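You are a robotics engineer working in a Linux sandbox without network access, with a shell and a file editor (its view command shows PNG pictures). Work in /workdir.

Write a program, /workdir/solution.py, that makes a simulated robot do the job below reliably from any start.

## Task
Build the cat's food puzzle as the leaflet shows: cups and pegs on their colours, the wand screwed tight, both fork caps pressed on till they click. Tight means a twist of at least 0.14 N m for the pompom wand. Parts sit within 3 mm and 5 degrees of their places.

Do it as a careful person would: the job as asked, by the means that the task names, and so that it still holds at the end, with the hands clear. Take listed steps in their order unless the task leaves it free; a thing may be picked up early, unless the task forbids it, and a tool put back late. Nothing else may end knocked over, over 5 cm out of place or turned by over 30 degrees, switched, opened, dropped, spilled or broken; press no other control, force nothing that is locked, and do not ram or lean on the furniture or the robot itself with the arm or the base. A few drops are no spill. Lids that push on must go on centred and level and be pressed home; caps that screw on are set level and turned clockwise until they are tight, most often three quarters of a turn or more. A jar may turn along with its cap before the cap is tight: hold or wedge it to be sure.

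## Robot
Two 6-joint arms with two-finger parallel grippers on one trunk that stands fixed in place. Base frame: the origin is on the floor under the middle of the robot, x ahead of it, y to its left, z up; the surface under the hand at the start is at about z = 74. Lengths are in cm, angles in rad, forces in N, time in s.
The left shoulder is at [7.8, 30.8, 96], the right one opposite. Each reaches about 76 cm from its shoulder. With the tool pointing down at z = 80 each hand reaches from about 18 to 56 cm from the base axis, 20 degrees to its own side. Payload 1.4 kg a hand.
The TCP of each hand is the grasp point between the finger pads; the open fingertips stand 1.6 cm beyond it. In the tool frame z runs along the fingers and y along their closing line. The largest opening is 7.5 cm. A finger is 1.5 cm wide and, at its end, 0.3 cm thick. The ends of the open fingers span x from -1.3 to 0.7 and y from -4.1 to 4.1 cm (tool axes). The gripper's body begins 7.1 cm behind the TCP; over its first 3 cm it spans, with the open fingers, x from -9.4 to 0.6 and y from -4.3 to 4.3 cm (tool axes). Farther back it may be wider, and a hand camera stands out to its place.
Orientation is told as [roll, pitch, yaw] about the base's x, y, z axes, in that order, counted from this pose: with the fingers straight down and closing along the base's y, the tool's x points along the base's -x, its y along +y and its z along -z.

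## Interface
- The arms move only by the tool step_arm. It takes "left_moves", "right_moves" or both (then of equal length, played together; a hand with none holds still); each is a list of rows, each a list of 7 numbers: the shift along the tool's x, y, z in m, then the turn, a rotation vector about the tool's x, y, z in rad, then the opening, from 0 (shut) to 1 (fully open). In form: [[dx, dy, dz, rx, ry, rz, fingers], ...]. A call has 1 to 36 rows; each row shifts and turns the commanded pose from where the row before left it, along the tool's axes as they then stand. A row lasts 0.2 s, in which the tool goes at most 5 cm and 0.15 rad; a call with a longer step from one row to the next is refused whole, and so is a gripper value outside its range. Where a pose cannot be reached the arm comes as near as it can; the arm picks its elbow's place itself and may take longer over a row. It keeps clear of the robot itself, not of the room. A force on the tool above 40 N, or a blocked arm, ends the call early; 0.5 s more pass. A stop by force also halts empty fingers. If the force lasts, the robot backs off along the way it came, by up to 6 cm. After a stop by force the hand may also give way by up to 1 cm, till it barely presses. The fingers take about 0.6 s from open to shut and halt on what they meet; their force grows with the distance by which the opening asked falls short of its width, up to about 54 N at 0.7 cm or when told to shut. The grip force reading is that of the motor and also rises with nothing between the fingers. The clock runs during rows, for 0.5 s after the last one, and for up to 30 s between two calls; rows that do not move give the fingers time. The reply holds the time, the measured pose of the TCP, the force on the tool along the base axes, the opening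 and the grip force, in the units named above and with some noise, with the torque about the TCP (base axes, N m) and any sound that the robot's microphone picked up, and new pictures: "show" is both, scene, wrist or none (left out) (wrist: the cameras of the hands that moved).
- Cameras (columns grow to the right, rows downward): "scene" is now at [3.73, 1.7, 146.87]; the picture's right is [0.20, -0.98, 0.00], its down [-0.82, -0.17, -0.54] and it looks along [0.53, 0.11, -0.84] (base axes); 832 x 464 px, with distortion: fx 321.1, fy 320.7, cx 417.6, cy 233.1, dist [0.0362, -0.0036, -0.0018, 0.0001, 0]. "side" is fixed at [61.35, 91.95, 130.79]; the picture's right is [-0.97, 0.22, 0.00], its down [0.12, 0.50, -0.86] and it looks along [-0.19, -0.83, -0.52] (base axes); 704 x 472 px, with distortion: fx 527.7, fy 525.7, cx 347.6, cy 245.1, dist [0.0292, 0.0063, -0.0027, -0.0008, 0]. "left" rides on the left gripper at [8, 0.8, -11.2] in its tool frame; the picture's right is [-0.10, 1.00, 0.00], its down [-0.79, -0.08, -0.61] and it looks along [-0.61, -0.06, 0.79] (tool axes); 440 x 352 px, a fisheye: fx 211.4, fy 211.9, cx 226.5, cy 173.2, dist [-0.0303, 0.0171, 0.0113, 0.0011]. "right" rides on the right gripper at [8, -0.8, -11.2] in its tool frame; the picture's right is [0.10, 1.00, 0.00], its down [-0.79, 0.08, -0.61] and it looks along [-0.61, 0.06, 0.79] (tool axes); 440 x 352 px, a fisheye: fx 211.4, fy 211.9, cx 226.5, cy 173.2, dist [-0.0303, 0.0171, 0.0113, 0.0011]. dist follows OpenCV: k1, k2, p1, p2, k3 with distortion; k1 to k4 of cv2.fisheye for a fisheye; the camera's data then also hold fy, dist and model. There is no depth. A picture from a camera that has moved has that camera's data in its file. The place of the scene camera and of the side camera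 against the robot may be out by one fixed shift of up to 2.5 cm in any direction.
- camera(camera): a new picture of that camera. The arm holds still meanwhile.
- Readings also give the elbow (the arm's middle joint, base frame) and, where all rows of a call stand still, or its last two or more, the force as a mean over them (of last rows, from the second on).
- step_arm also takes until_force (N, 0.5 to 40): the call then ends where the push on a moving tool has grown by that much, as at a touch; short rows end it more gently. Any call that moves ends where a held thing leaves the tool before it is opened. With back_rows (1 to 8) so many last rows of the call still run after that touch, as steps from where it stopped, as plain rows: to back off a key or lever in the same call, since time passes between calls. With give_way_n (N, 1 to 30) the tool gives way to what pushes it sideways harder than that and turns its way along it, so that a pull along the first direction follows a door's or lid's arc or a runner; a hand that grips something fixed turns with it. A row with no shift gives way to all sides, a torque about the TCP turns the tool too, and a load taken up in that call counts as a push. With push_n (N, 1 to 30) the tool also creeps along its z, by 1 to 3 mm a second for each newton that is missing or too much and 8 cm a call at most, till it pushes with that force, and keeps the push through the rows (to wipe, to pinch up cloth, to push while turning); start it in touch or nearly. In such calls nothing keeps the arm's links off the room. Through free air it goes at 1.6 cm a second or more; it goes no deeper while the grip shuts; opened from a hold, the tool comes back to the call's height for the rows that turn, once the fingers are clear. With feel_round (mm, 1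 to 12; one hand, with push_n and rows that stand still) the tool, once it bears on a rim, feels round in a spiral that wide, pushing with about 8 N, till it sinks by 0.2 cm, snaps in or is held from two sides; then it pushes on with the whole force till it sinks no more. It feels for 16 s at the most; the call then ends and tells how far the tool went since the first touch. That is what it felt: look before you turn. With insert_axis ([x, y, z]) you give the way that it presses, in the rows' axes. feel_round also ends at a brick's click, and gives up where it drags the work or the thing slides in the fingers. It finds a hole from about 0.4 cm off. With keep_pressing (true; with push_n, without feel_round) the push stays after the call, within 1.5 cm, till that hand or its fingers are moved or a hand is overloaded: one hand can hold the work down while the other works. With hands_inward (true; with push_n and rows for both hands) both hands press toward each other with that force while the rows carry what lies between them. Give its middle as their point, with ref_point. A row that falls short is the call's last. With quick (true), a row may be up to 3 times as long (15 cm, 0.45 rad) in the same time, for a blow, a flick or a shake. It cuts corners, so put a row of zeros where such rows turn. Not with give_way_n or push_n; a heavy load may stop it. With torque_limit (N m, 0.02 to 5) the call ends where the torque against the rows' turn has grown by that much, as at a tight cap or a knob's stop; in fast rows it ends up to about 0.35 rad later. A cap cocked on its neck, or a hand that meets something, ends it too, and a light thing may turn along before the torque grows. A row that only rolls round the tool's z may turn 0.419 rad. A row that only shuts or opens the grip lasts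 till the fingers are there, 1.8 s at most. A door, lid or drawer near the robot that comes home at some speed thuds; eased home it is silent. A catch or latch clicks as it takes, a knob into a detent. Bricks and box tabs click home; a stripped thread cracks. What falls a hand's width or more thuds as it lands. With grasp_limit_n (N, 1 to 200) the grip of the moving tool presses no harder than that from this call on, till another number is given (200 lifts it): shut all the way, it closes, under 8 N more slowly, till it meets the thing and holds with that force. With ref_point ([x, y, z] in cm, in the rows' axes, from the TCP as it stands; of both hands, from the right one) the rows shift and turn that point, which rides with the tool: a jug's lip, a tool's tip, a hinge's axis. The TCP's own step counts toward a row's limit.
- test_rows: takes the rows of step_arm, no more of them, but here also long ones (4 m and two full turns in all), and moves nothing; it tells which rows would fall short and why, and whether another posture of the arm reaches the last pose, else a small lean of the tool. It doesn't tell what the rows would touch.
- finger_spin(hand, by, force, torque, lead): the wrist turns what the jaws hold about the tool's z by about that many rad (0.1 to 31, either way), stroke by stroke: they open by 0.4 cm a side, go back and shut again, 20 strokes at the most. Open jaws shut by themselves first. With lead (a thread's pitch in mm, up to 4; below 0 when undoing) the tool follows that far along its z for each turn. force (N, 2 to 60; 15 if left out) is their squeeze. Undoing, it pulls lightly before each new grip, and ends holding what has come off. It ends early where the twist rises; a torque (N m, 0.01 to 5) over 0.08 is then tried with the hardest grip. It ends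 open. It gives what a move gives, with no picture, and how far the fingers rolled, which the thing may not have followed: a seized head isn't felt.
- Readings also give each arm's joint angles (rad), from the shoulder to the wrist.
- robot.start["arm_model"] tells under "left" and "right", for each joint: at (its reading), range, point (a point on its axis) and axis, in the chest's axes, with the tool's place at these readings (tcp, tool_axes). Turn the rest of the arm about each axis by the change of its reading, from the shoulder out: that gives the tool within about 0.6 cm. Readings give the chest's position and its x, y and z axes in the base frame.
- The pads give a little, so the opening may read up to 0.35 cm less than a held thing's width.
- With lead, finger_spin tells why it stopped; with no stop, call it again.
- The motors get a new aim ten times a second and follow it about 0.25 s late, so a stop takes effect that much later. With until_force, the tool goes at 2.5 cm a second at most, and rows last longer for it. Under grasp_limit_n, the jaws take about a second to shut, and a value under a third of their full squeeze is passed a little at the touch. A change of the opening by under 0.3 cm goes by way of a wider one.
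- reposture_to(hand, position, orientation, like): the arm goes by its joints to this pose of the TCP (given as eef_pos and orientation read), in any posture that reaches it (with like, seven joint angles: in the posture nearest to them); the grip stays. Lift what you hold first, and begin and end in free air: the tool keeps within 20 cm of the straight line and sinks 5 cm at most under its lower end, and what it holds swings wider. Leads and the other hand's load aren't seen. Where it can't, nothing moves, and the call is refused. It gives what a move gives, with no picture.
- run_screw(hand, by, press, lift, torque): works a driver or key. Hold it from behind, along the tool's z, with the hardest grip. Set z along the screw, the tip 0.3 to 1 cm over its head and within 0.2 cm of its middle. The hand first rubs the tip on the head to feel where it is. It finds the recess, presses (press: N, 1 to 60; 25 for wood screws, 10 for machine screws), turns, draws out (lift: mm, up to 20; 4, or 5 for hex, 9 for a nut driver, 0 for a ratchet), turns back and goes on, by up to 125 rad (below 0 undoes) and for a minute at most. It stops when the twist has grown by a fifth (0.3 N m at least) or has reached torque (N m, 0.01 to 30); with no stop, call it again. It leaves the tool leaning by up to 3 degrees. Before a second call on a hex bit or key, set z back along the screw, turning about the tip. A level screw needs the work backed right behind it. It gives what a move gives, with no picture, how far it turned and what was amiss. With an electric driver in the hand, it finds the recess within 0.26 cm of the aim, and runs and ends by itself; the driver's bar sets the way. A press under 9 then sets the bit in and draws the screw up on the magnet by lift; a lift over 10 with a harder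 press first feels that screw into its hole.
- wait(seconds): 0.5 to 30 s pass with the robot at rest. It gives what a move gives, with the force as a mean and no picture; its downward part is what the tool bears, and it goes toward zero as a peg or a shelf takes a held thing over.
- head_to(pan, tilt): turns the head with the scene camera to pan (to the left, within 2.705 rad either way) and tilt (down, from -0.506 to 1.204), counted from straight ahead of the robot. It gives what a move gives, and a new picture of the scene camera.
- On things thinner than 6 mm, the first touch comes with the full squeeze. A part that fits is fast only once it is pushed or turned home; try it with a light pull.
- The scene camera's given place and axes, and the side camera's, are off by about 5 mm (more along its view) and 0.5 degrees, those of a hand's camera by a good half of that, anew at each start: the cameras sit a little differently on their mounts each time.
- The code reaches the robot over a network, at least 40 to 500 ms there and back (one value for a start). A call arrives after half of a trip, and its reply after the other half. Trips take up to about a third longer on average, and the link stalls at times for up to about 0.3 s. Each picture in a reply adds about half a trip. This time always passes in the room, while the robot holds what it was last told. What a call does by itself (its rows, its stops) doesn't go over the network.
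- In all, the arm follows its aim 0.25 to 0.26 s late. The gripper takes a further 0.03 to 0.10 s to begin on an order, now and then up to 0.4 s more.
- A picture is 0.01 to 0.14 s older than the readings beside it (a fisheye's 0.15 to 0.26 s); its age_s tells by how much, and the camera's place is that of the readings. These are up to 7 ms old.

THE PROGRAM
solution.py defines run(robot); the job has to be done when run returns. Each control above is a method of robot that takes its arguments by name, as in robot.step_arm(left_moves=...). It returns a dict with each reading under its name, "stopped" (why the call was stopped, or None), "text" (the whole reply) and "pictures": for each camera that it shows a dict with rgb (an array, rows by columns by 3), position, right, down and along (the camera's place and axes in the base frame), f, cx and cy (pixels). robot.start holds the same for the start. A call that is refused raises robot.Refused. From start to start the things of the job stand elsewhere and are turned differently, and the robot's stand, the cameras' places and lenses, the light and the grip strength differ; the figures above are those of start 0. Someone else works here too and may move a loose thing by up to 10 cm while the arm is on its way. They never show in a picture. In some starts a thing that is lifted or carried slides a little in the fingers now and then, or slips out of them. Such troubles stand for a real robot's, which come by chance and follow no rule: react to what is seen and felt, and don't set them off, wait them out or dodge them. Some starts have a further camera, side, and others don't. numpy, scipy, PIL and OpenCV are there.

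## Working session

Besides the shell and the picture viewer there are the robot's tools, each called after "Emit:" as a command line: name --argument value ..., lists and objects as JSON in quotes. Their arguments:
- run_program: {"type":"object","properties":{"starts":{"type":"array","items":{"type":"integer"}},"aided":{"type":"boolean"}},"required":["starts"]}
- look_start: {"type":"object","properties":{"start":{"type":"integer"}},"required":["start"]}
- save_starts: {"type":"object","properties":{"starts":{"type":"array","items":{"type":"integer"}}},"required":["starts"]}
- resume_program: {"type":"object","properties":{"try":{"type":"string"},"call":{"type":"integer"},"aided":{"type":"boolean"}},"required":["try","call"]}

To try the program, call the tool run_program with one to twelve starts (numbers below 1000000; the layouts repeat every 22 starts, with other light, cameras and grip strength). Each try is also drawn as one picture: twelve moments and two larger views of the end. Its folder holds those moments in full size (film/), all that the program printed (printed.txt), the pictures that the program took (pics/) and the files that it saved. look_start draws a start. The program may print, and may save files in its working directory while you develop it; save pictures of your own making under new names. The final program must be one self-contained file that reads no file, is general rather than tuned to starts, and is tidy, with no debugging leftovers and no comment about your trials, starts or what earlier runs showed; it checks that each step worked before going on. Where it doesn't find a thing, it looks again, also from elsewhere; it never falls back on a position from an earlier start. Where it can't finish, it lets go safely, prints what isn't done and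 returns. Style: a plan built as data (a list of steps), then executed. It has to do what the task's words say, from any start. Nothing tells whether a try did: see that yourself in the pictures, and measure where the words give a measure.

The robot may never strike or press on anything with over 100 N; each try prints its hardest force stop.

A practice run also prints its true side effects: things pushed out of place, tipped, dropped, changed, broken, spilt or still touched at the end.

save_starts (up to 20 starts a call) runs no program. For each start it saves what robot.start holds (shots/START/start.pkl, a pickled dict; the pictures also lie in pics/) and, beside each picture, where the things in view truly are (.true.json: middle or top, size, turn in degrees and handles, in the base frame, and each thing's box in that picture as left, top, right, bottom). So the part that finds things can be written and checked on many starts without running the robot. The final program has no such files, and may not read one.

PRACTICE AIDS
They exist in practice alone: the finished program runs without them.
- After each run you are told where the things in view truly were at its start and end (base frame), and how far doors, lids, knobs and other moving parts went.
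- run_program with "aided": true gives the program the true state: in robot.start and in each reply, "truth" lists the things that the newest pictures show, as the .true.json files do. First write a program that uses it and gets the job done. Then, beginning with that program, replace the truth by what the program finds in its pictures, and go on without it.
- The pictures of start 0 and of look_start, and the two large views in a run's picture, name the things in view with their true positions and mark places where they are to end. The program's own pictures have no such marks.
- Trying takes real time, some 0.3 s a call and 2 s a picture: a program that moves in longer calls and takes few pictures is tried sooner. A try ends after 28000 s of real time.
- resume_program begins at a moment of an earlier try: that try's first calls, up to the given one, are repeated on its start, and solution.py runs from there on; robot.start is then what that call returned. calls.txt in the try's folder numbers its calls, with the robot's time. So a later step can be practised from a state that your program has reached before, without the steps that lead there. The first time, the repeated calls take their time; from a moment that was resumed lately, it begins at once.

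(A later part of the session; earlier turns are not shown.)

```bash
cd /workdir && ls && wc -l src/* && cat mk.sh
```

```text
dev
mk.sh
pics
runs
shots
solution.py
src
src_v0
start0
truth.py
v
  170 src/a_geometry.py
  193 src/b_shapes.py
  230 src/c_vision.py
  117 src/d_world.py
  117 src/e_find.py
  310 src/f_plan.py
  251 src/g_arm.py
  132 src/h_cell.py
  294 src/i_skills.py
  168 src/j_main.py
 1982 total
#!/bin/sh
# usage: mk.sh [-s state.pkl] dev files...
cd /workdir; S=""; if [ "$1" = "-s" ]; then S=$2; shift 2; fi
cat src/[a-h]_*.py dev/hook.py "$@" > solution.py
if [ -n "$S" ]; then python3 -c "import base64,sys,pickle;print('BLOB=%r'%base64.b64encode(open('$S','rb').read()));print('call',pickle.load(open('$S','rb'))['n'],file=sys.stderr)" >> solution.py; fi
python3 -c "import ast;ast.parse(open('solution.py').read())"
```

```bash
cd /workdir && cat src/a_geometry.py src/b_shapes.py
```

```text
"""Builds the cat's food puzzle with two arms, a head camera and two hand cameras.

Lengths are in cm and angles in rad. A pose is a 4 x 4 matrix in the base frame.
"""
import functools
import itertools
import math
from dataclasses import dataclass, field

import cv2
import numpy as np
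from scipy.linalg import block_diag
from scipy.ndimage import gaussian_filter1d
from scipy.spatial import ConvexHull
from scipy.spatial.transform import Rotation

# ----------------------------------------------------------------------------- geometry

DEG = math.pi / 180
UP = np.array([0.0, 0.0, 1.0])
DOWN = np.diag([-1.0, 1.0, -1.0])


def rot(v):
    return cv2.Rodrigues(np.asarray(v, float))[0]


def rotvec(R):
    return Rotation.from_matrix(R).as_rotvec()


def rx(a):
    return rot([a, 0, 0])


def ry(a):
    return rot([0, a, 0])


def rz(a):
    return rot([0, 0, a])


def pose(R=None, p=(0, 0, 0)):
    T = np.eye(4)
    if R is not None:
        T[:3, :3] = R
    T[:3, 3] = p
    return T


def at(x, y, z, yaw=0.0):
    return pose(rz(yaw), (x, y, z))


def inv(T):
    return pose(T[:3, :3].T, -T[:3, :3].T @ T[:3, 3])


def apply(T, points):
    return np.asarray(points, float) @ T[:3, :3].T + T[:3, 3]


def shifted(T, d):
    return pose(T[:3, :3], T[:3, 3] + d)


def raised(T, h):
    return shifted(T, h * UP)


def nudged(T, twist):
    """T turned about its own origin by twist[:3] and shifted by twist[3:], both in base axes."""
    return pose(rot(twist[:3]) @ T[:3, :3], T[:3, 3] + twist[3:])


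def between(A, B):
    """The twist that nudges A to B."""
    return np.r_[rotvec(B[:3, :3] @ A[:3, :3].T), B[:3, 3] - A[:3, 3]]


def turned(T, v, about):
    R = rot(v)
    return pose(R @ T[:3, :3], about + R @ (T[:3, 3] - about))


def norm(v):
    return float(np.linalg.norm(v))


def unit(v):
    return v / (np.linalg.norm(v, axis=-1, keepdims=True) + 1e-12)


def wrap(a):
    return (a + math.pi) % (2 * math.pi) - math.pi


def heading(T):
    return math.atan2(T[1, 0], T[0, 0])


def angle(u, v):
    return math.acos(np.clip(unit(u) @ unit(v), -1, 1))


def aligning(u, v):
    """The rotation vector that takes direction u to v."""
    return unit(np.cross(u, v)) * angle(u, v)


def tool_axes(yaw, tilt=0.0):
    """Fingers closing level, pointing down and leaning by tilt toward the heading yaw."""
    return rz(yaw) @ ry(-tilt) @ DOWN


# ----------------------------------------------------------------------------- kinematics

SIDE = {"left": 1.0, "right": -1.0}
JOINT_RANGE = np.array([[-2.58, 3.01], [-1.53, 2.05], [0.035, 3.05], [-1.535, 1.535], [0.035, 3.1], [-2.059, 2.059]])
UPPER_ARM, FOREARM, FOREARM_BEND = 26.4, math.hypot(24.5, 6.0), math.atan2(6.0, 24.5)
FLANGE = np.array([[0, 0, 1], [0, 1, 0], [-1, 0, 0.0]])


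def arm_base(side):
    return np.array([6.0, 30.0 * SIDE[side], 96.0])


def forward(side, q):
    """The tool's pose at these joint angles, and the places of the elbow and the wrist."""
    s = SIDE[side]
    R = rz(-s * q[0])
    elbow = arm_base(side) + R @ [2, 0, 0] + R @ ry(q[1]) @ [0, 0, UPPER_ARM]
    R = R @ ry(q[1] + q[2] - math.pi / 2)
    wrist = elbow + R @ [24.5, 0, 6.0]
    R = R @ ry(q[3])
    hand = wrist + R @ [7.4, 0, 0]
    R = R @ rz(s * (q[4] - math.pi / 2)) @ rx(-s * q[5])
    return pose(R @ FLANGE, hand + R @ [16.63, 0, -4.4]), elbow, wrist


def joints(side, T):
    """Joint angles for one tool pose or a stack of them, and the reach to spare in cm."""
    s = SIDE[side]
    y, z = T[..., :3, 1], T[..., :3, 2]
    w = T[..., :3, 3] - 4.4 * T[..., :3, 0] - 16.63 * z - arm_base(side)
    swing = np.arctan2(w[..., 1], w[..., 0])
    c, n = np.cos(swing), np.sin(swing)
    aside = np.arcsin(np.clip(c * z[..., 1] - n * z[..., 0], -1, 1))
    pitch = np.arctan2(-z[..., 2], c * z[..., 0] + n * z[..., 1])
    out = np.hypot(w[..., 0], w[..., 1]) - 2 - 7.4 * np.cos(pitch)
    high = w[..., 2] + 7.4 * np.sin(pitch)
    span = np.hypot(out, high)
    bend = np.arccos(np.clip((span**2 - UPPER_ARM**2 - FOREARM**2) / (2 * UPPER_ARM * FOREARM), -1, 1))
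    shoulder = np.arctan2(out, high) - np.arctan2(FOREARM * np.sin(bend), UPPER_ARM + FOREARM * np.cos(bend))
    elbow = bend + FOREARM_BEND
    y_out, y_side = c * y[..., 0] + n * y[..., 1], c * y[..., 1] - n * y[..., 0]
    y_along = np.cos(pitch) * y_out - np.sin(pitch) * y[..., 2]
    roll = np.arctan2(np.sin(pitch) * y_out + np.cos(pitch) * y[..., 2], np.cos(aside) * y_side - np.sin(aside) * y_along)
    q = np.stack([-s * swing, shoulder, elbow, pitch - shoulder - elbow + math.pi / 2, math.pi / 2 + s * aside, -s * roll], -1)
    return q, UPPER_ARM + FOREARM - span


def room(side, T, offsets):
    """How far inside the arm's range a pose lies, in cm; a joint's degree counts as a quarter of a cm."""
    q, spare = joints(side, T)
    inside = np.minimum(q - np.maximum(offsets, 0) - JOINT_RANGE[:, 0], JOINT_RANGE[:, 1] - q + np.minimum(offsets, 0)).min(-1)
    return np.minimum(spare, inside / DEG / 4)


# ----------------------------------------------------------------------------- shapes

TABLE = 74.0
COLOURS = {
    "table": (150, 151, 156), "wood": (225, 197, 148), "edge": (150, 115, 70), "hole": (75, 48, 22), "dark": (88, 62, 48),
    "pit": (22, 14, 10), "fork": (195, 148, 88), "black": (36, 36, 40), "white": (232, 232, 232), "steel": (175, 185, 200),
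    "pink": (190, 112, 145), "purple": (100, 60, 132), "teal": (35, 105, 105), "orange": (215, 115, 35),
    "green": (68, 124, 70), "red": (175, 35, 28), "yellow": (190, 150, 35), "blue": (28, 70, 140),
    "red ring": (215, 75, 60), "yellow ring": (230, 208, 80), "blue ring": (68, 115, 175),
    "orange ring": (230, 152, 75), "green ring": (88, 148, 80), "robot": (52, 52, 54), "paper": (232, 228, 218),
}


class Solid:
    """A convex piece: the planes of its faces, and points along its edges with the two faces that meet there."""

    def __init__(self, corners, colour=None, ball=False, spacing=0.2):
        self.corners, self.colour, self.ball = np.asarray(corners, float), colour, ball
        hull = ConvexHull(self.corners)
        self.planes, face = np.unique(np.round(hull.equations, 5) + 0.0, axis=0, return_inverse=True)
        face = face.ravel()
        self.middle = (self.corners.min(0) + self.corners.max(0)) / 2
        self.radius = np.linalg.norm(self.corners - self.middle, axis=1).max()
        points, tangents, faces = [], [], []
        for i, (simplex, neighbours) in enumerate(zip(hull.simplices, hull.neighbors)):
            for k, j in enumerate(neighbours):
                if j > i and self.planes[face[i], :3] @ self.planes[face[j], :3] < 0.9999:
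                    a, b = self.corners[np.delete(simplex, k)]
                    n = max(1, round(norm(b - a) / spacing))
                    points.append(a + (b - a) * (np.arange(n)[:, None] + 0.5) / n)
                    tangents += [unit(b - a)] * n
                    faces += [(face[i], face[j])] * n
        self.points, self.tangents, self.faces = np.concatenate(points), np.array(tangents), np.array(faces)

    def silhouette(self, eye):
        if self.ball:
            d = eye - self.middle
            u = unit(np.cross(d, [0.3, 0.5, 0.8]))
            ring = circle(1, 48) @ [u, np.cross(unit(d), u)]
            lean = min(self.radius / norm(d), 0.9)
            return self.middle + self.radius * (ring * math.sqrt(1 - lean**2) + unit(d) * lean), np.cross(unit(d), ring), ring
        front = (self.planes[:, :3] @ eye + self.planes[:, 3] > 0)[self.faces]
        rim = front[:, 0] != front[:, 1]
        return self.points[rim], self.tangents[rim], self.planes[self.faces[rim], :3].sum(1)

    def distance(self, points):
        return (points @ self.planes[:, :3].T + self.planes[:, 3]).max(-1)


def circle(r, n=32):
    a = np.arange(n) * 2 * math.pi / n
    return r * np.c_[np.cos(a), np.sin(a)]


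def box(x, y, z, colour=None, spacing=0.2):
    """A box; each side is given by its two ends or by half its length."""
    return Solid(list(itertools.product(*[s if np.ndim(s) else (-s, s) for s in (x, y, z)])), colour, spacing=spacing)


def lathe(profile, colour=None, n=32, T=np.eye(4)):
    return Solid(apply(T, [(*p, z) for r, z in profile for p in circle(r, n)]), colour)


def slab(profile, half, colour=None):
    return Solid([(x, y, z) for y, z in profile for x in (-half, half)], colour)


def ball(r, z, colour):
    corners = [(*p, z + r * math.sin(a)) for a in np.linspace(-1.4, 1.4, 9) for p in circle(r * math.cos(a), 12)]
    return Solid(corners, colour, ball=True)


def marking(corners, z, inside, outside, spacing=0.25):
    """A level, anticlockwise outline with a known colour on either side."""
    rows = []
    for a, b in zip(corners, np.roll(corners, -1, 0)):
        n, t = max(1, round(norm(b - a) / spacing)), unit(b - a)
        rows += [(*(a + (b - a) * (i + 0.5) / n), z, *t, 0, t[1], -t[0], 0, *COLOURS[inside], *COLOURS[outside]) for i in range(n)]
    return np.array(rows)


def disc(x, y, r):
    n = max(12, round(r * 24))
    return circle(r / math.cos(math.pi / n), n) + (x, y)


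def oblong(x, y, dx, dy):
    return np.array([(x - dx, y - dy), (x + dx, y - dy), (x + dx, y + dy), (x - dx, y + dy)])


class Shape:
    """Convex solids and markings that make up a thing."""

    def __init__(self, solids, markings=()):
        self.solids = solids
        self.markings = np.concatenate(markings) if len(markings) else np.zeros((0, 15))
        self.corners = np.concatenate([s.corners for s in solids])
        self.middle = (self.corners.min(0) + self.corners.max(0)) / 2
        self.radius = np.linalg.norm(self.corners - self.middle, axis=1).max()

    def edges(self, eye):
        parts = [np.c_[np.hstack(rim), np.zeros((len(rim[0]), 3))] for rim in (s.silhouette(eye) for s in self.solids)]
        m = self.markings[self.markings[:, 2] < eye[2]]
        rows = np.concatenate(parts + [np.c_[m[:, :9], tone(m[:, 9:12]) - tone(m[:, 12:])]])
        return rows[:, :3], rows[:, 3:6], rows[:, 6:9], rows[:, 9:]

    def distance(self, points):
        return np.min([s.distance(points) for s in self.solids], 0)


@dataclass(eq=False)
class Thing:
    """Something in the room. A vague thing only hides and hinders: its shape is a rough one.

    A thing with a carrier (the board or the holder) stands at the pose local on it and moves with it."""
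    kind: str
    shape: Shape
    colour: str
    T: np.ndarray = None
    vague: bool = False
    carrier: object = None
    local: np.ndarray = None
    fitted: object = None

    @property
    def middle(self):
        return apply(self.T, self.shape.middle)

    def put(self, T, carrier=None):
        self.T, self.carrier, self.local = T, carrier, None if carrier is None else inv(carrier.T) @ T


BOARD_TOP, HOLDER_TOP = 2.4, 1.6
STUD = (1.6, 0.2)
FORK_SLOTS = [(-13.6, 5.0), (-2.6, 5.0)]
FENCE_SLOTS = [(6.6, -4.8), (10.2, -4.8), (13.8, -4.8)]
PEG_HOLES = {"green": [(7.0, 3.6), (11.4, 3.6)], "orange": [(4.8, 8.0), (9.2, 8.0), (13.6, 8.0)]}
CUP_WELLS = {"red": (-12.2, -6.6), "yellow": (-6.2, -6.6), "blue": (-0.2, -6.6)}
HOLDER_PLACES = {
    "fence": [at(u, -5, 0.4) for u in (-9.5, -5.5, -1.5)],
    "fork": [at(u, -5, 0.4) for u in (3.5, 8.5)],
    "tall peg": [at(u, v, 0.5) for u, v in ((-9.5, 3.5), (-0.3, 3.5), (-7.2, 8), (-4.9, 3.5), (-2.6, 8))],
    "wand": [at(7, 4.4, 0.4)],
}


def board_shape():
    marks = [marking(disc(*p, 2.8), BOARD_TOP, colour + " ring", "wood") for colour, p in CUP_WELLS.items()]
    marks += [marking(oblong(*p, 0.51, 1.81), BOARD_TOP, "hole", "wood") for p in FORK_SLOTS]
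    marks += [marking(oblong(*p, 0.32, 4.22), BOARD_TOP, "hole", "wood", 0.4) for p in FENCE_SLOTS]
    for colour, holes in PEG_HOLES.items():
        marks += [marking(disc(*p, r), BOARD_TOP, inside, "wood") for p in holes for r, inside in ((1.2, colour + " ring"), (0.46, "hole"))]
    return Shape([box(16, 10.5, (0, BOARD_TOP), spacing=0.5)], marks)


def peg_shape(height):
    return Shape([lathe([(0.45, 0), (0.45, 1.1)], n=24), lathe([(0.8, 1.1), (0.8, height - 0.4), (0.45, height)])])


def finger_shape(s):
    cuts = [(1.4, -0.42, 0.25), (0.8, -1.0, 0.41), (-0.5, -2.06, 0.56), (-2.5, -3.1, 1.23), (-4.4, -5.8, 2.08)]
    rings = [[(x, s * y, z) for x in (back, 0.6) for y in (0, thick)] for z, back, thick in cuts]
    return Shape([Solid(a + b) for a, b in zip(rings, rings[1:])])


LEVEL_AXIS = pose(ry(math.pi / 2) @ rz(math.pi / 6))
SHAPES = {
    "board": board_shape(),
    "holder": Shape([box(12, 10.5, (0, HOLDER_TOP), spacing=0.4)],
                    [marking(disc(*T[:2, 3], 0.5), HOLDER_TOP, "pit", "dark") for T in HOLDER_PLACES["tall peg"][3:]]),
    "leaflet": Shape([Solid([(x, y, z) for y in (-21, 21) for x, z in ((0, 0), (15, 26), (19, 0))], spacing=0.7)]),
    "wand": Shape([lathe([(1.32, 0), (1.32, 2.35), (1.17, 2.5)], "black"), lathe([(0.41, 2.5), (0.41, 10.3)], n=24), ball(1.36, 11.5, "pink")]),
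    "fork": Shape([box(0.5, 1.8, (0, 5.55))]
                  + [slab([(s * 1.8, 5), (s * 1.8, 7.4), (s * 0.85, 7.4), (s * 0.45, 7), (s * 0.45, 5)], 0.5) for s in (-1, 1)]),
    "drum": Shape([lathe([(2.45, -4.2), (2.45, 4.2)], n=6, T=LEVEL_AXIS), lathe([(0.4, -6.25), (0.4, 6.25)], "steel", 16, LEVEL_AXIS)]),
    "cap": Shape([box(0.8, 2.1, (0, 1.4))]),
    "short peg": peg_shape(4.5),
    "tall peg": peg_shape(6.8),
    "fence": Shape([box(0.3, 4.2, (0, 3.7))]
                   + [slab([(max(y - 1.4, -4.2), 3.7), (min(y + 1.4, 4.2), 3.7), (y, 4.4)], 0.3) for y in (-4.2, -1.4, 1.4, 4.2)]),
    "cup": Shape([lathe([(1.95, 0), (2.05, 3.0)], n=48)]),
    "lid": Shape([lathe([(1.75, 0), (1.75, 0.75)]), lathe([(2.25, 0.75), (2.25, 1.0)], n=48),
                  lathe([(0.6, 1.0), (0.6, 2.4)], n=24), lathe([(0.75, 2.4), (0.75, 3.0)], n=24)]),
}
FINGERS = {s: finger_shape(s) for s in (-1, 1)}
PALM = Shape([box((-9.4, 0.7), 7.2, (-9.5, -4.3)), box((-7.3, -1.5), 2.9, (-20, -9))])


def gripper(tool, width, vague=True):
    """The fingers and the palm, as things that show in the hand's own camera."""
    return [Thing("finger", FINGERS[s], "robot", tool @ at(0, s * width / 2, 0), vague) for s in (-1, 1)] + [Thing("palm", PALM, "robot", tool, True)]
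```

```bash
cd /workdir && cat src/c_vision.py src/d_world.py src/e_find.py
```

```text
# ----------------------------------------------------------------------------- pictures


class View:
    """One picture with its lens, and the camera's pose as told (given) and as it is believed to be (T)."""

    def __init__(self, picture):
        self.rgb = np.asarray(picture["rgb"])
        self.image = self.rgb.astype(np.float32)
        U, _, V = np.linalg.svd(np.array([picture["right"], picture["down"], picture["along"]], float).T)
        self.given = pose(U @ V, picture["position"])
        self.T = self.given.copy()
        self.f = np.array([picture["f"], picture.get("fy", picture["f"])], float)
        self.centre = np.array([picture["cx"], picture["cy"]], float)
        self.k = np.r_[np.asarray(picture.get("dist", ()), float), np.zeros(5)][:5]
        self.fisheye = picture.get("model") == "fisheye"
        self.size = np.array(self.rgb.shape[1::-1])
        self.tones = tone(cv2.GaussianBlur(self.image, (0, 0), 0.9)).astype(np.float32)

    @property
    def eye(self):
        return self.T[:3, 3]

    def project(self, points):
        Q, k = (np.asarray(points, float) - self.eye) @ self.T[:3, :3], self.k
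        if self.fisheye:
            r = np.hypot(Q[..., 0], Q[..., 1]) + 1e-9
            t = np.arctan2(r, Q[..., 2])
            s = t * t
            flat = Q[..., :2] * (t * (1 + s * (k[0] + s * (k[1] + s * (k[2] + s * k[3])))) / r)[..., None]
        else:
            depth = np.maximum(Q[..., 2], 1e-3)
            x, y = np.clip(Q[..., 0] / depth, -2, 2), np.clip(Q[..., 1] / depth, -2, 2)
            s = x * x + y * y
            d = 1 + s * (k[0] + s * (k[1] + s * k[4]))
            flat = np.stack([x * d + 2 * k[2] * x * y + k[3] * (s + 2 * x * x),
                             y * d + k[2] * (s + 2 * y * y) + 2 * k[3] * x * y], -1)
        return flat * self.f + self.centre

    def rays(self, pixels):
        m, k = (np.asarray(pixels, float) - self.centre) / self.f, self.k
        if self.fisheye:
            d = np.linalg.norm(m, axis=-1, keepdims=True) + 1e-9
            t = d
            for _ in range(6):
                s = t * t
                t = d / (1 + s * (k[0] + s * (k[1] + s * (k[2] + s * k[3]))))
            local = np.concatenate([m / d * np.sin(t), np.cos(t)], -1)
        else:
            m = cv2.undistortPoints(m.reshape(-1, 1, 2), np.eye(3), k).reshape(m.shape)
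            local = unit(np.concatenate([m, np.ones(m.shape[:-1] + (1,))], -1))
        return local @ self.T[:3, :3].T

    def on_level(self, pixels, z):
        d = self.rays(pixels)
        return self.eye + d * ((z - self.eye[2]) / np.minimum(d[..., 2], -1e-3))[..., None]

    def shows(self, pixels, border=4):
        inside = ((pixels > border) & (pixels < self.size - 1 - border)).all(-1)
        return inside & (np.linalg.norm(pixels - self.centre, axis=-1) < 226 - border) if self.fisheye else inside

    def sample(self, pixels, image=None, how=cv2.INTER_CUBIC):
        image = self.image if image is None else image
        grid = pixels.reshape(-1, pixels.shape[-2], 2).astype(np.float32)
        values = cv2.remap(image, grid, None, how, borderMode=cv2.BORDER_REPLICATE)
        return values.reshape(pixels.shape[:-1] + image.shape[2:])


def tone(rgb):
    """Log colour as two hue axes and a brightness axis. Differences of tones don't depend on the light's colour."""
    return np.log(np.clip(rgb, 0, 255) + 10.0) @ TONE_AXES


TONE_AXES = np.array([[0.707, 0.408, 0.26], [-0.707, 0.408, 0.26], [0.0, -0.816, 0.26]])


def cast(eye, rays, things, swell=0.0):
    """For each ray: how far off it meets the first thing, that thing's index (-1: none) and its colour."""
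    far = np.where(rays[:, 2] < -1e-3, (TABLE - eye[2]) / np.minimum(rays[:, 2], -1e-3), 1e4)
    hit = np.full(len(rays), -1)
    colour = np.tile(np.array(COLOURS["table"], float), (len(rays), 1))
    for i, thing in enumerate(things):
        pad = swell if thing.vague else 0.0
        start, d = apply(inv(thing.T), eye), rays @ thing.T[:3, :3]
        for solid in thing.shape.solids:
            to = solid.middle - start
            near = np.flatnonzero(d @ to > math.sqrt(max(to @ to - (solid.radius + pad) ** 2, 0)) - 1e-6 - (norm(to) < solid.radius + pad) * 1e3)
            if not len(near):
                continue
            slope = d[near] @ solid.planes[:, :3].T
            t = -(solid.planes[:, :3] @ start + solid.planes[:, 3] - pad) / np.where(abs(slope) < 1e-9, 1e-9, slope)
            enter, leave = np.where(slope < 0, t, -1e9).max(1), np.where(slope >= 0, t, 1e9).min(1)
            first = (enter < leave) & (enter > 0) & (enter < far[near])
            near = near[first]
            far[near], hit[near], colour[near] = enter[first], i, COLOURS[solid.colour or thing.colour]
    return far, hit, colour


@dataclass
class Outline:
    """Points on a thing's visible edges (in its own frame), the edges' normals in the picture and the tone step across them."""
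    thing: object
    points: np.ndarray
    normals: np.ndarray
    steps: np.ndarray
    pixels: np.ndarray = None
    found: np.ndarray = None
    like: np.ndarray = None

    def misses(self, view):
        return np.sum((view.project(apply(self.thing.T, self.points)) - self.pixels) * self.normals, 1)

    def agreeing(self, view, within=0.9):
        return self.found & (abs(self.misses(view)) < within) if len(self.points) else np.zeros(0, bool)


def outline(view, thing, things):
    """What should show of a thing's silhouette and markings among all the things."""
    local, tangent, outward, marked = thing.shape.edges(apply(inv(thing.T), view.eye))
    R = thing.T[:3, :3]
    points = apply(thing.T, local)
    pixels = view.project(points)
    along = view.project(points + 0.02 * tangent @ R.T) - pixels
    normals = unit(along[:, ::-1] * [1, -1])
    normals *= np.sign(np.sum(normals * (view.project(points + 0.02 * outward @ R.T) - pixels), 1))[:, None]
    keep = view.shows(pixels) & ((points - view.eye) @ view.T[:3, 2] > 1)
    cell = np.c_[np.floor(pixels / 2.5), np.round(np.arctan2(normals[:, 1], normals[:, 0]) / 1.6)]
    keep = np.flatnonzero(keep)[np.unique(cell[keep], axis=0, return_index=True)[1]]
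    local, points, pixels, normals, marked = local[keep], points[keep], pixels[keep], normals[keep], marked[keep]
    if not len(local):
        return Outline(thing, local, normals, marked, pixels, np.zeros(0, bool))
    things = [thing] + [t for t in things if t is not thing]
    rays = view.rays(pixels + np.array([0, -1.2, 2.0])[:, None, None] * normals)
    far, hit, colour = (a.reshape((3, -1) + a.shape[1:]) for a in cast(view.eye, rays.reshape(-1, 3), things, 0.25))
    vague = np.array([t.vague for t in things] + [False])[hit]
    depth = np.linalg.norm(points - view.eye, axis=1)
    plain = ~marked.any(1)
    steps = np.where(plain[:, None], tone(colour[1]) - tone(colour[2]), marked)
    keep = (far[0] > depth - 0.25) & (hit[1] == 0) & ~vague[2] & (np.linalg.norm(steps, axis=1) > 0.09)
    keep &= np.where(plain, (hit[2] <= 0) | (far[2] > depth - 0.8), hit[2] == 0)
    return Outline(thing, local[keep], normals[keep], steps[keep], pixels[keep], np.zeros(keep.sum(), bool))


def likeness(seen, wanted):
    """How well tone steps in the picture match the wanted ones, from 0 to about 1."""
    size = np.linalg.norm(wanted, axis=-1)
    along = np.sum(seen * wanted, -1) / size
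    return np.clip(along / np.minimum(0.7 * size, 0.35), 0, 1.3) * np.clip(along / (np.linalg.norm(seen, axis=-1) + 0.02), 0, 1) ** 2


def match(view, line, reach):
    """Moves each of an outline's pixels across its edge, by up to reach, to where the picture shows that edge."""
    if not len(line.points):
        return line
    s = np.arange(-reach - 2.5, reach + 2.51, 0.5)
    across = line.pixels[:, None] + s[:, None] * line.normals[:, None]
    side = (line.normals[:, ::-1] * [1, -1])[:, None]
    profile = np.clip(sum(view.sample(across + k * side) for k in (-0.8, 0, 0.8)) / 3, 0, 255)
    tones = tone(profile)
    step = tones[:, :-6] - tones[:, 6:]
    like = likeness(step, line.steps[:, None])
    strength = np.linalg.norm(step, axis=-1)
    score = like * (0.7 + 0.3 * strength / (strength.max(1, keepdims=True) + 1e-6)) * np.exp(-0.5 * (s[3:-3] / (0.9 * reach)) ** 2)
    rows, j = np.arange(len(score)), score.argmax(1)
    slope = -gaussian_filter1d(np.einsum("nsc,nc->ns", profile, profile[rows, j] - profile[rows, j + 6]), 1.3, axis=1, order=1)
    near = np.clip(j[:, None] + 3 + np.arange(-3, 4), 1, len(s) - 2)
    k = near[rows, slope[rows[:, None], near].argmax(1)]
    a, b, c = slope[rows, k - 1], slope[rows, k], slope[rows, k + 1]
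    offset = s[k] + 0.5 * np.clip(0.5 * (a - c) / (a - 2 * b + c - 1e-12), -1, 1)
    line.pixels = line.pixels + offset[:, None] * line.normals
    line.like = np.minimum(like[rows, j], 1)
    line.found = (line.like > 0.28) & (b >= a) & (b >= c)
    return line


def seek(view, line, about, spread, tries=1500, rounds=4):
    """Searches for the twist of a thing about a point that lays its outline best on the picture.

    The columns of spread are the twists it may take, each as long as is likely. Returns their weights and the score."""
    best, score = np.zeros(spread.shape[1]), 0.0
    if len(line.points) < 6:
        return best, score
    dice = np.random.default_rng(0)
    some = dice.permutation(len(line.points))[:150]
    points, normals, steps = apply(line.thing.T, line.points[some]) - about, line.normals[some], line.steps[some]
    for k in range(rounds):
        weights = np.vstack([best, best + dice.normal(size=(tries, len(best))) * 1.2 * 0.4**k])
        twists = weights @ spread.T
        pixels = view.project(about + points @ Rotation.from_rotvec(twists[:, :3]).as_matrix().transpose(0, 2, 1) + twists[:, None, 3:])
        gap = max(1.3, 2.6 - 0.5 * k)
        inside, outside = (view.sample(pixels + s * gap * normals, view.tones, cv2.INTER_LINEAR) for s in (-1, 1))
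        scores = (likeness(inside - outside, steps) * view.shows(pixels)).mean(1) - 0.003 * np.sum(weights**2, 1)
        best, score = weights[scores.argmax()], scores.max()
    return best, score


def levers(view, line, about):
    """How each miss of an outline grows with a twist of its thing about a point."""
    points = apply(line.thing.T, line.points)
    here = view.project(points)
    pull = np.stack([np.sum((view.project(points + 0.01 * e) - here) * line.normals, 1) for e in np.eye(3)], 1) / 0.01
    return np.c_[np.cross(points - about, pull), pull]


def trust(view, line, reach):
    """Weights of an outline's points in a fit: those far off count little, and many count as fewer."""
    scale = max(0.45, reach / 5)
    return line.found / (1 + (line.misses(view) / scale) ** 2) ** 1.5 / (scale**2 * max(1.5, math.sqrt(line.found.sum()) / 5))


def fit(views, thing, things, freedom, reaches=(6, 4, 2.5, 2)):
    """Fits a thing's pose to pictures. The columns of freedom are the twists it may take, each as long as is likely.

    Returns the share of its outline that the pictures bear out, and the number of those points."""
    start, x = thing.T, np.zeros(freedom.shape[1])
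    for reach in reaches:
        lines = [(view, match(view, outline(view, thing, things), reach)) for view in views]
        lines = [(view, line) for view, line in lines if len(line.points)]
        for _ in range(4):
            H, g = np.eye(len(x)), x.copy()
            for view, line in lines:
                J, w = levers(view, line, thing.T[:3, 3]) @ freedom, trust(view, line, reach)
                H += J.T @ (J * w[:, None])
                g += J.T @ (w * line.misses(view))
            x = x - np.linalg.solve(H, g)
            thing.T = nudged(start, freedom @ x)
    good = sum(int(line.agreeing(view).sum()) for view, line in lines)
    return good / max(1, sum(len(line.points) for _, line in lines)), good


# ----------------------------------------------------------------------------- what is known


def sagged(q, errors):
    """True joint angles from read ones: each joint has an offset, and four of them give under the arm's weight."""
    forearm = q[1] + q[2] - math.pi / 2
    hand = math.cos(forearm + q[3]) * math.sin(q[4])
    load = [0, math.sin(q[1]) + 0.8 * math.cos(forearm) + 0.3 * hand, math.cos(forearm) + 0.4 * hand, hand,
            math.sin(forearm + q[3]) * math.cos(q[4]), 0]
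    return q + errors[:6] + load * np.r_[0, errors[6:10], 0]


def slopes(function, x):
    """The twists of a pose for a unit change of each of its arguments."""
    here = function(x)
    return np.array([between(here, function(x + 1e-4 * e)) for e in np.eye(len(x))]).T / 1e-4


def level_freedom(shift, turn):
    return np.diag([0, 0, turn, shift, shift, 0.0])[:, 2:5]


class World:
    """The things on the table, and one joint estimate of the errors of arms and cameras and of the places of board and holder."""

    SLOTS = {"left": slice(0, 16), "right": slice(16, 32), "head": slice(32, 38), "board": slice(38, 41), "holder": slice(41, 44)}

    def __init__(self):
        arm = [0.04] * 6 + [0.015] * 4 + [0.004] * 3 + [0.25] * 3
        self.x = np.zeros(44)
        self.cov = np.diag(np.r_[arm, arm, [0.01] * 3, [1.5] * 3, [0.1, 3, 3] * 2] ** 2)
        self.board, self.holder = Thing("board", SHAPES["board"], "wood"), Thing("holder", SHAPES["holder"], "dark")
        self.leaflet = Thing("leaflet", SHAPES["leaflet"], "paper")
        self.parts, self.last_seen = [], {}

    @property
    def bases(self):
        return [t for t in (self.board, self.holder) if t.T is not None]

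    def things(self, without=()):
        return [t for t in (self.board, self.holder, self.leaflet, *self.parts) if t.T is not None and t not in without]

    def arrange(self):
        for base in self.bases:
            yaw, x, y = self.x[self.SLOTS[base.kind]]
            base.T = at(x, y, TABLE, yaw)
        for part in self.parts:
            if part.carrier is not None:
                part.T = part.carrier.T @ part.local

    def loosen(self, base, shift, turn, T=None):
        """Allows for the board or the holder having moved by about so much, or to about T."""
        slot = self.SLOTS[base.kind]
        self.cov[slot, slot] += np.diag([turn, shift, shift]) ** 2
        if T is not None:
            self.x[slot], base.T = (heading(T), T[0, 3], T[1, 3]), T
            self.arrange()

    def lose(self, part, T):
        """Notes that a part is no longer at the pose T, and has to be looked for."""
        self.last_seen[part], part.fitted = T[:3, 3], None
        part.put(None)

    def errors(self, source, x=None):
        return (self.x if x is None else x)[self.SLOTS[source]]

    def absorb(self, view, camera, wobble, anchors, things, search=False):
        """Updates the estimate from the edges of the anchors in a picture, and sets the picture's pose.

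        camera gives that pose from the estimate, and wobble is the covariance of what a single picture adds to it.
        The first anchor must be borne out. Returns how many points of its outline are, and how many should show."""
        x0, n = self.x.copy(), len(self.x)
        cov = block_diag(self.cov, wobble)
        moves_camera = np.c_[slopes(camera, x0), np.eye(6)]
        z = np.zeros(n + 6)

        def place():
            self.x = x0 + z[:n]
            self.arrange()
            view.T = nudged(camera(self.x), z[n:])

        def moves(thing):
            """The twist of a thing against the camera, about the camera, for a change of each unknown."""
            twists = -moves_camera
            if thing.kind in self.SLOTS:
                twists[2:5, self.SLOTS[thing.kind]] += np.eye(3)
                twists[3:, self.SLOTS[thing.kind].start] += np.cross(UP, view.eye - thing.T[:3, 3])
            return twists

        place()
        if search:
            line = outline(view, anchors[0], things)
            M = moves(line.thing)
            spread = np.linalg.cholesky(M @ cov @ M.T)
            z = cov @ M.T @ np.linalg.solve(spread.T, seek(view, line, view.eye, spread)[0])
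            place()
        prior = H = np.linalg.inv(cov)
        for reach in (5, 3, 2):
            lines = [match(view, outline(view, t, things), reach) for t in anchors]
            for _ in range(3):
                H, g = prior.copy(), prior @ z
                for line in lines:
                    if line.found.sum() > 8:
                        J, w = levers(view, line, view.eye) @ moves(line.thing), trust(view, line, reach)
                        H += J.T @ (J * w[:, None])
                        g += J.T @ (w * line.misses(view))
                z = z - np.linalg.solve(H, g)
                place()
        good, shown = int(lines[0].agreeing(view).sum()), len(lines[0].points)
        if good > 0.35 * shown:
            self.cov = np.linalg.inv(H)[:n, :n]
        else:
            z = np.zeros(n + 6)
            place()
        return good, shown


# ----------------------------------------------------------------------------- finding things


def resting(kind, R):
    """The pose of a thing that is turned by R and lies on the table, with its middle over the origin."""
    shape = SHAPES[kind]
    return pose(R, np.r_[-(R @ shape.middle)[:2], TABLE - (shape.corners @ R[2]).min()])


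UPRIGHT, LYING = np.eye(3), ry(math.pi / 2)
RESTS = {kind: [resting(kind, R) for R in turns] for kind, turns in {
    "wand": [UPRIGHT], "fork": [UPRIGHT, LYING], "drum": [UPRIGHT], "cap": [UPRIGHT], "short peg": [UPRIGHT, LYING],
    "tall peg": [UPRIGHT, LYING], "fence": [UPRIGHT, LYING], "cup": [UPRIGHT, LYING], "lid": [UPRIGHT]}.items()}
ROUND = ("wand", "short peg", "tall peg", "cup", "lid")
CELL = 0.3
AREA = np.stack(np.meshgrid(np.arange(17, 86, CELL), np.arange(-64, 76, CELL), indexing="ij"), -1)


def upright(T):
    return T[2, 2] > 0.95


def table_map(view, height, things):
    """The picture as seen from above at a height over the table, in tones against the table's own."""
    points = np.dstack([AREA, np.full(AREA.shape[:2], TABLE + height)])
    pixels = view.project(points)
    tones = view.sample(pixels, view.tones, cv2.INTER_LINEAR)
    shown = view.shows(pixels) & ((points - view.eye) @ view.T[:3, 2] > 0)
    bare = (shown & (abs(AREA - (50, 8)) < (26, 52)).all(-1))[::5, ::5]
    bare[bare] = cast(view.eye, unit(points[::5, ::5][bare] - view.eye), things)[1] < 0
    return (tones - np.median(tones[::5, ::5][bare], 0)) * shown[..., None] if bare.any() else tones * 0


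def blobs(view, colour, radius, height, count, things):
    """The places where a patch of this colour and about this radius stands out most."""
    tones, wanted = table_map(view, height, things), tone(np.array(COLOURS[colour])) - tone(np.array(COLOURS["table"]))
    along = tones @ unit(wanted)
    like = np.clip(along / norm(wanted), 0, 1) * np.clip(along / (np.linalg.norm(tones, axis=-1) + 0.02), 0, 1) ** 6
    stands_out = cv2.GaussianBlur(like, (0, 0), 0.6 * radius / CELL) - cv2.GaussianBlur(like, (0, 0), 1.3 * radius / CELL)
    peaks = (stands_out == cv2.dilate(stands_out, np.ones((9, 9)))) & (stands_out > 0.02)
    return AREA[peaks][np.argsort(-stands_out[peaks])][:count]


def shown_well(view, thing, things):
    """How well a picture bears out a thing at its pose, from 0 to about 1."""
    line = match(view, outline(view, thing, things), 2)
    if len(line.points) < 8:
        return 0.0
    return np.sum(line.found * np.sqrt(line.like) * np.exp(-0.5 * line.misses(view) ** 2)) / (len(line.points) + 3)


def best_pose(view, thing, things, guesses, spread, tries=60, keep=3):
    """Tries out guesses of a thing's pose, each within its spread, and fits the likeliest. Returns the best score and pose."""
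    probe, rough, fitted = Thing(thing.kind, thing.shape, thing.colour), [], [(0.0, None)]
    things = [t for t in things if t is not thing]
    for guess in guesses:
        probe.T = guess
        weights, score = seek(view, outline(view, probe, things), guess[:3, 3], spread, tries, 3)
        rough.append((score * (1 if upright(guess) else 0.8), nudged(guess, spread @ weights)))
    for _, probe.T in sorted(rough, key=lambda entry: -entry[0])[:keep]:
        fit([view], probe, things, spread, (3, 2))
        fitted.append((shown_well(view, probe, things) * (1 if upright(probe.T) else 0.92), probe.T))
    return max(fitted, key=lambda entry: entry[0])


def ways_to_lie(kind, place, fallen):
    """The poses in which a part may rest on the table at a place."""
    for rest in RESTS[kind] if fallen or "peg" in kind else RESTS[kind][:1]:
        turns = 1 if kind in ROUND and upright(rest) else 8 if upright(rest) else 16
        for k in range(turns):
            yield at(*place, 0, k * math.pi / 8) @ rest


def find_on_table(view, part, things, fallen=False, near=None, within=14.0):
    """Looks for a part on the table, apart from the other things. Returns the best score and pose."""
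    others = [t for t in things if t is not part]
    height = 2.1 if part.kind == "drum" else min(1.1, part.shape.middle[2])
    places = blobs(view, part.colour, min(2.6, 0.7 * part.shape.radius), height, 80, others)
    points = np.c_[places, np.full(len(places), TABLE + height)]
    free = cast(view.eye, unit(points - view.eye), others)[0] > np.linalg.norm(points - view.eye, axis=1) + 0.3
    for other in others:
        free &= other.shape.distance(apply(inv(other.T), points)) > (1.0 if other.kind == part.kind else 0.2)
    free &= np.hypot(places[:, 0] - 6, abs(places[:, 1]) - 30) < 82
    if near is not None:
        free &= np.linalg.norm(places - near[:2], axis=1) < within
    found = [(0.0, None)]
    for place in places[free][:5]:
        spread = level_freedom(0.22 * part.shape.radius, 0.15)
        found.append(best_pose(view, part, others, ways_to_lie(part.kind, place, fallen), spread, keep=4))
        if found[-1][0] > 0.65:
            break
    return max(found, key=lambda entry: entry[0])


def find_base(view, base, parts):
    """Looks for the board or the holder, with the larger parts that stand on it. Returns the best score and pose."""
    solids = base.shape.solids + [Solid(apply(p.local, p.shape.solids[0].corners), p.colour) for p in parts
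                                  if p.carrier is base and p.kind in ("fence", "fork", "drum", "cup")]
    probe, found = Thing(base.kind, Shape(solids, [base.shape.markings]), base.colour), [(0.0, None)]
    for place in blobs(view, base.colour, 9, 2, 6, []):
        guesses = [at(*place, TABLE, yaw) for yaw in np.arange(0, 2 * math.pi, 12 * DEG)]
        spread = np.c_[level_freedom(2, 0.07), np.r_[0, 0, 0, 1.5 * unit(guesses[0][:3, 3] - view.eye)]]
        score, T = best_pose(view, probe, [], guesses, spread, 150)
        if T is not None:
            guesses = [at(T[0, 3], T[1, 3], TABLE, heading(T) + k * math.pi / 2) for k in range(4)]
            found += [(score, T), best_pose(view, probe, [], guesses, spread * [1, 2, 2, 1], 2000)]
        if max(score for score, _ in found) > 0.65:
            break
    score, T = max(found, key=lambda entry: entry[0])
    return score, None if T is None else at(T[0, 3], T[1, 3], TABLE, heading(T))


def find_leaflet(view, leaflet, things):
    guesses = [at(x, y, TABLE) for x in range(58, 86, 6) for y in range(-24, 41, 8)]
    return best_pose(view, leaflet, things, guesses, level_freedom(3, 0.1), 150)
```

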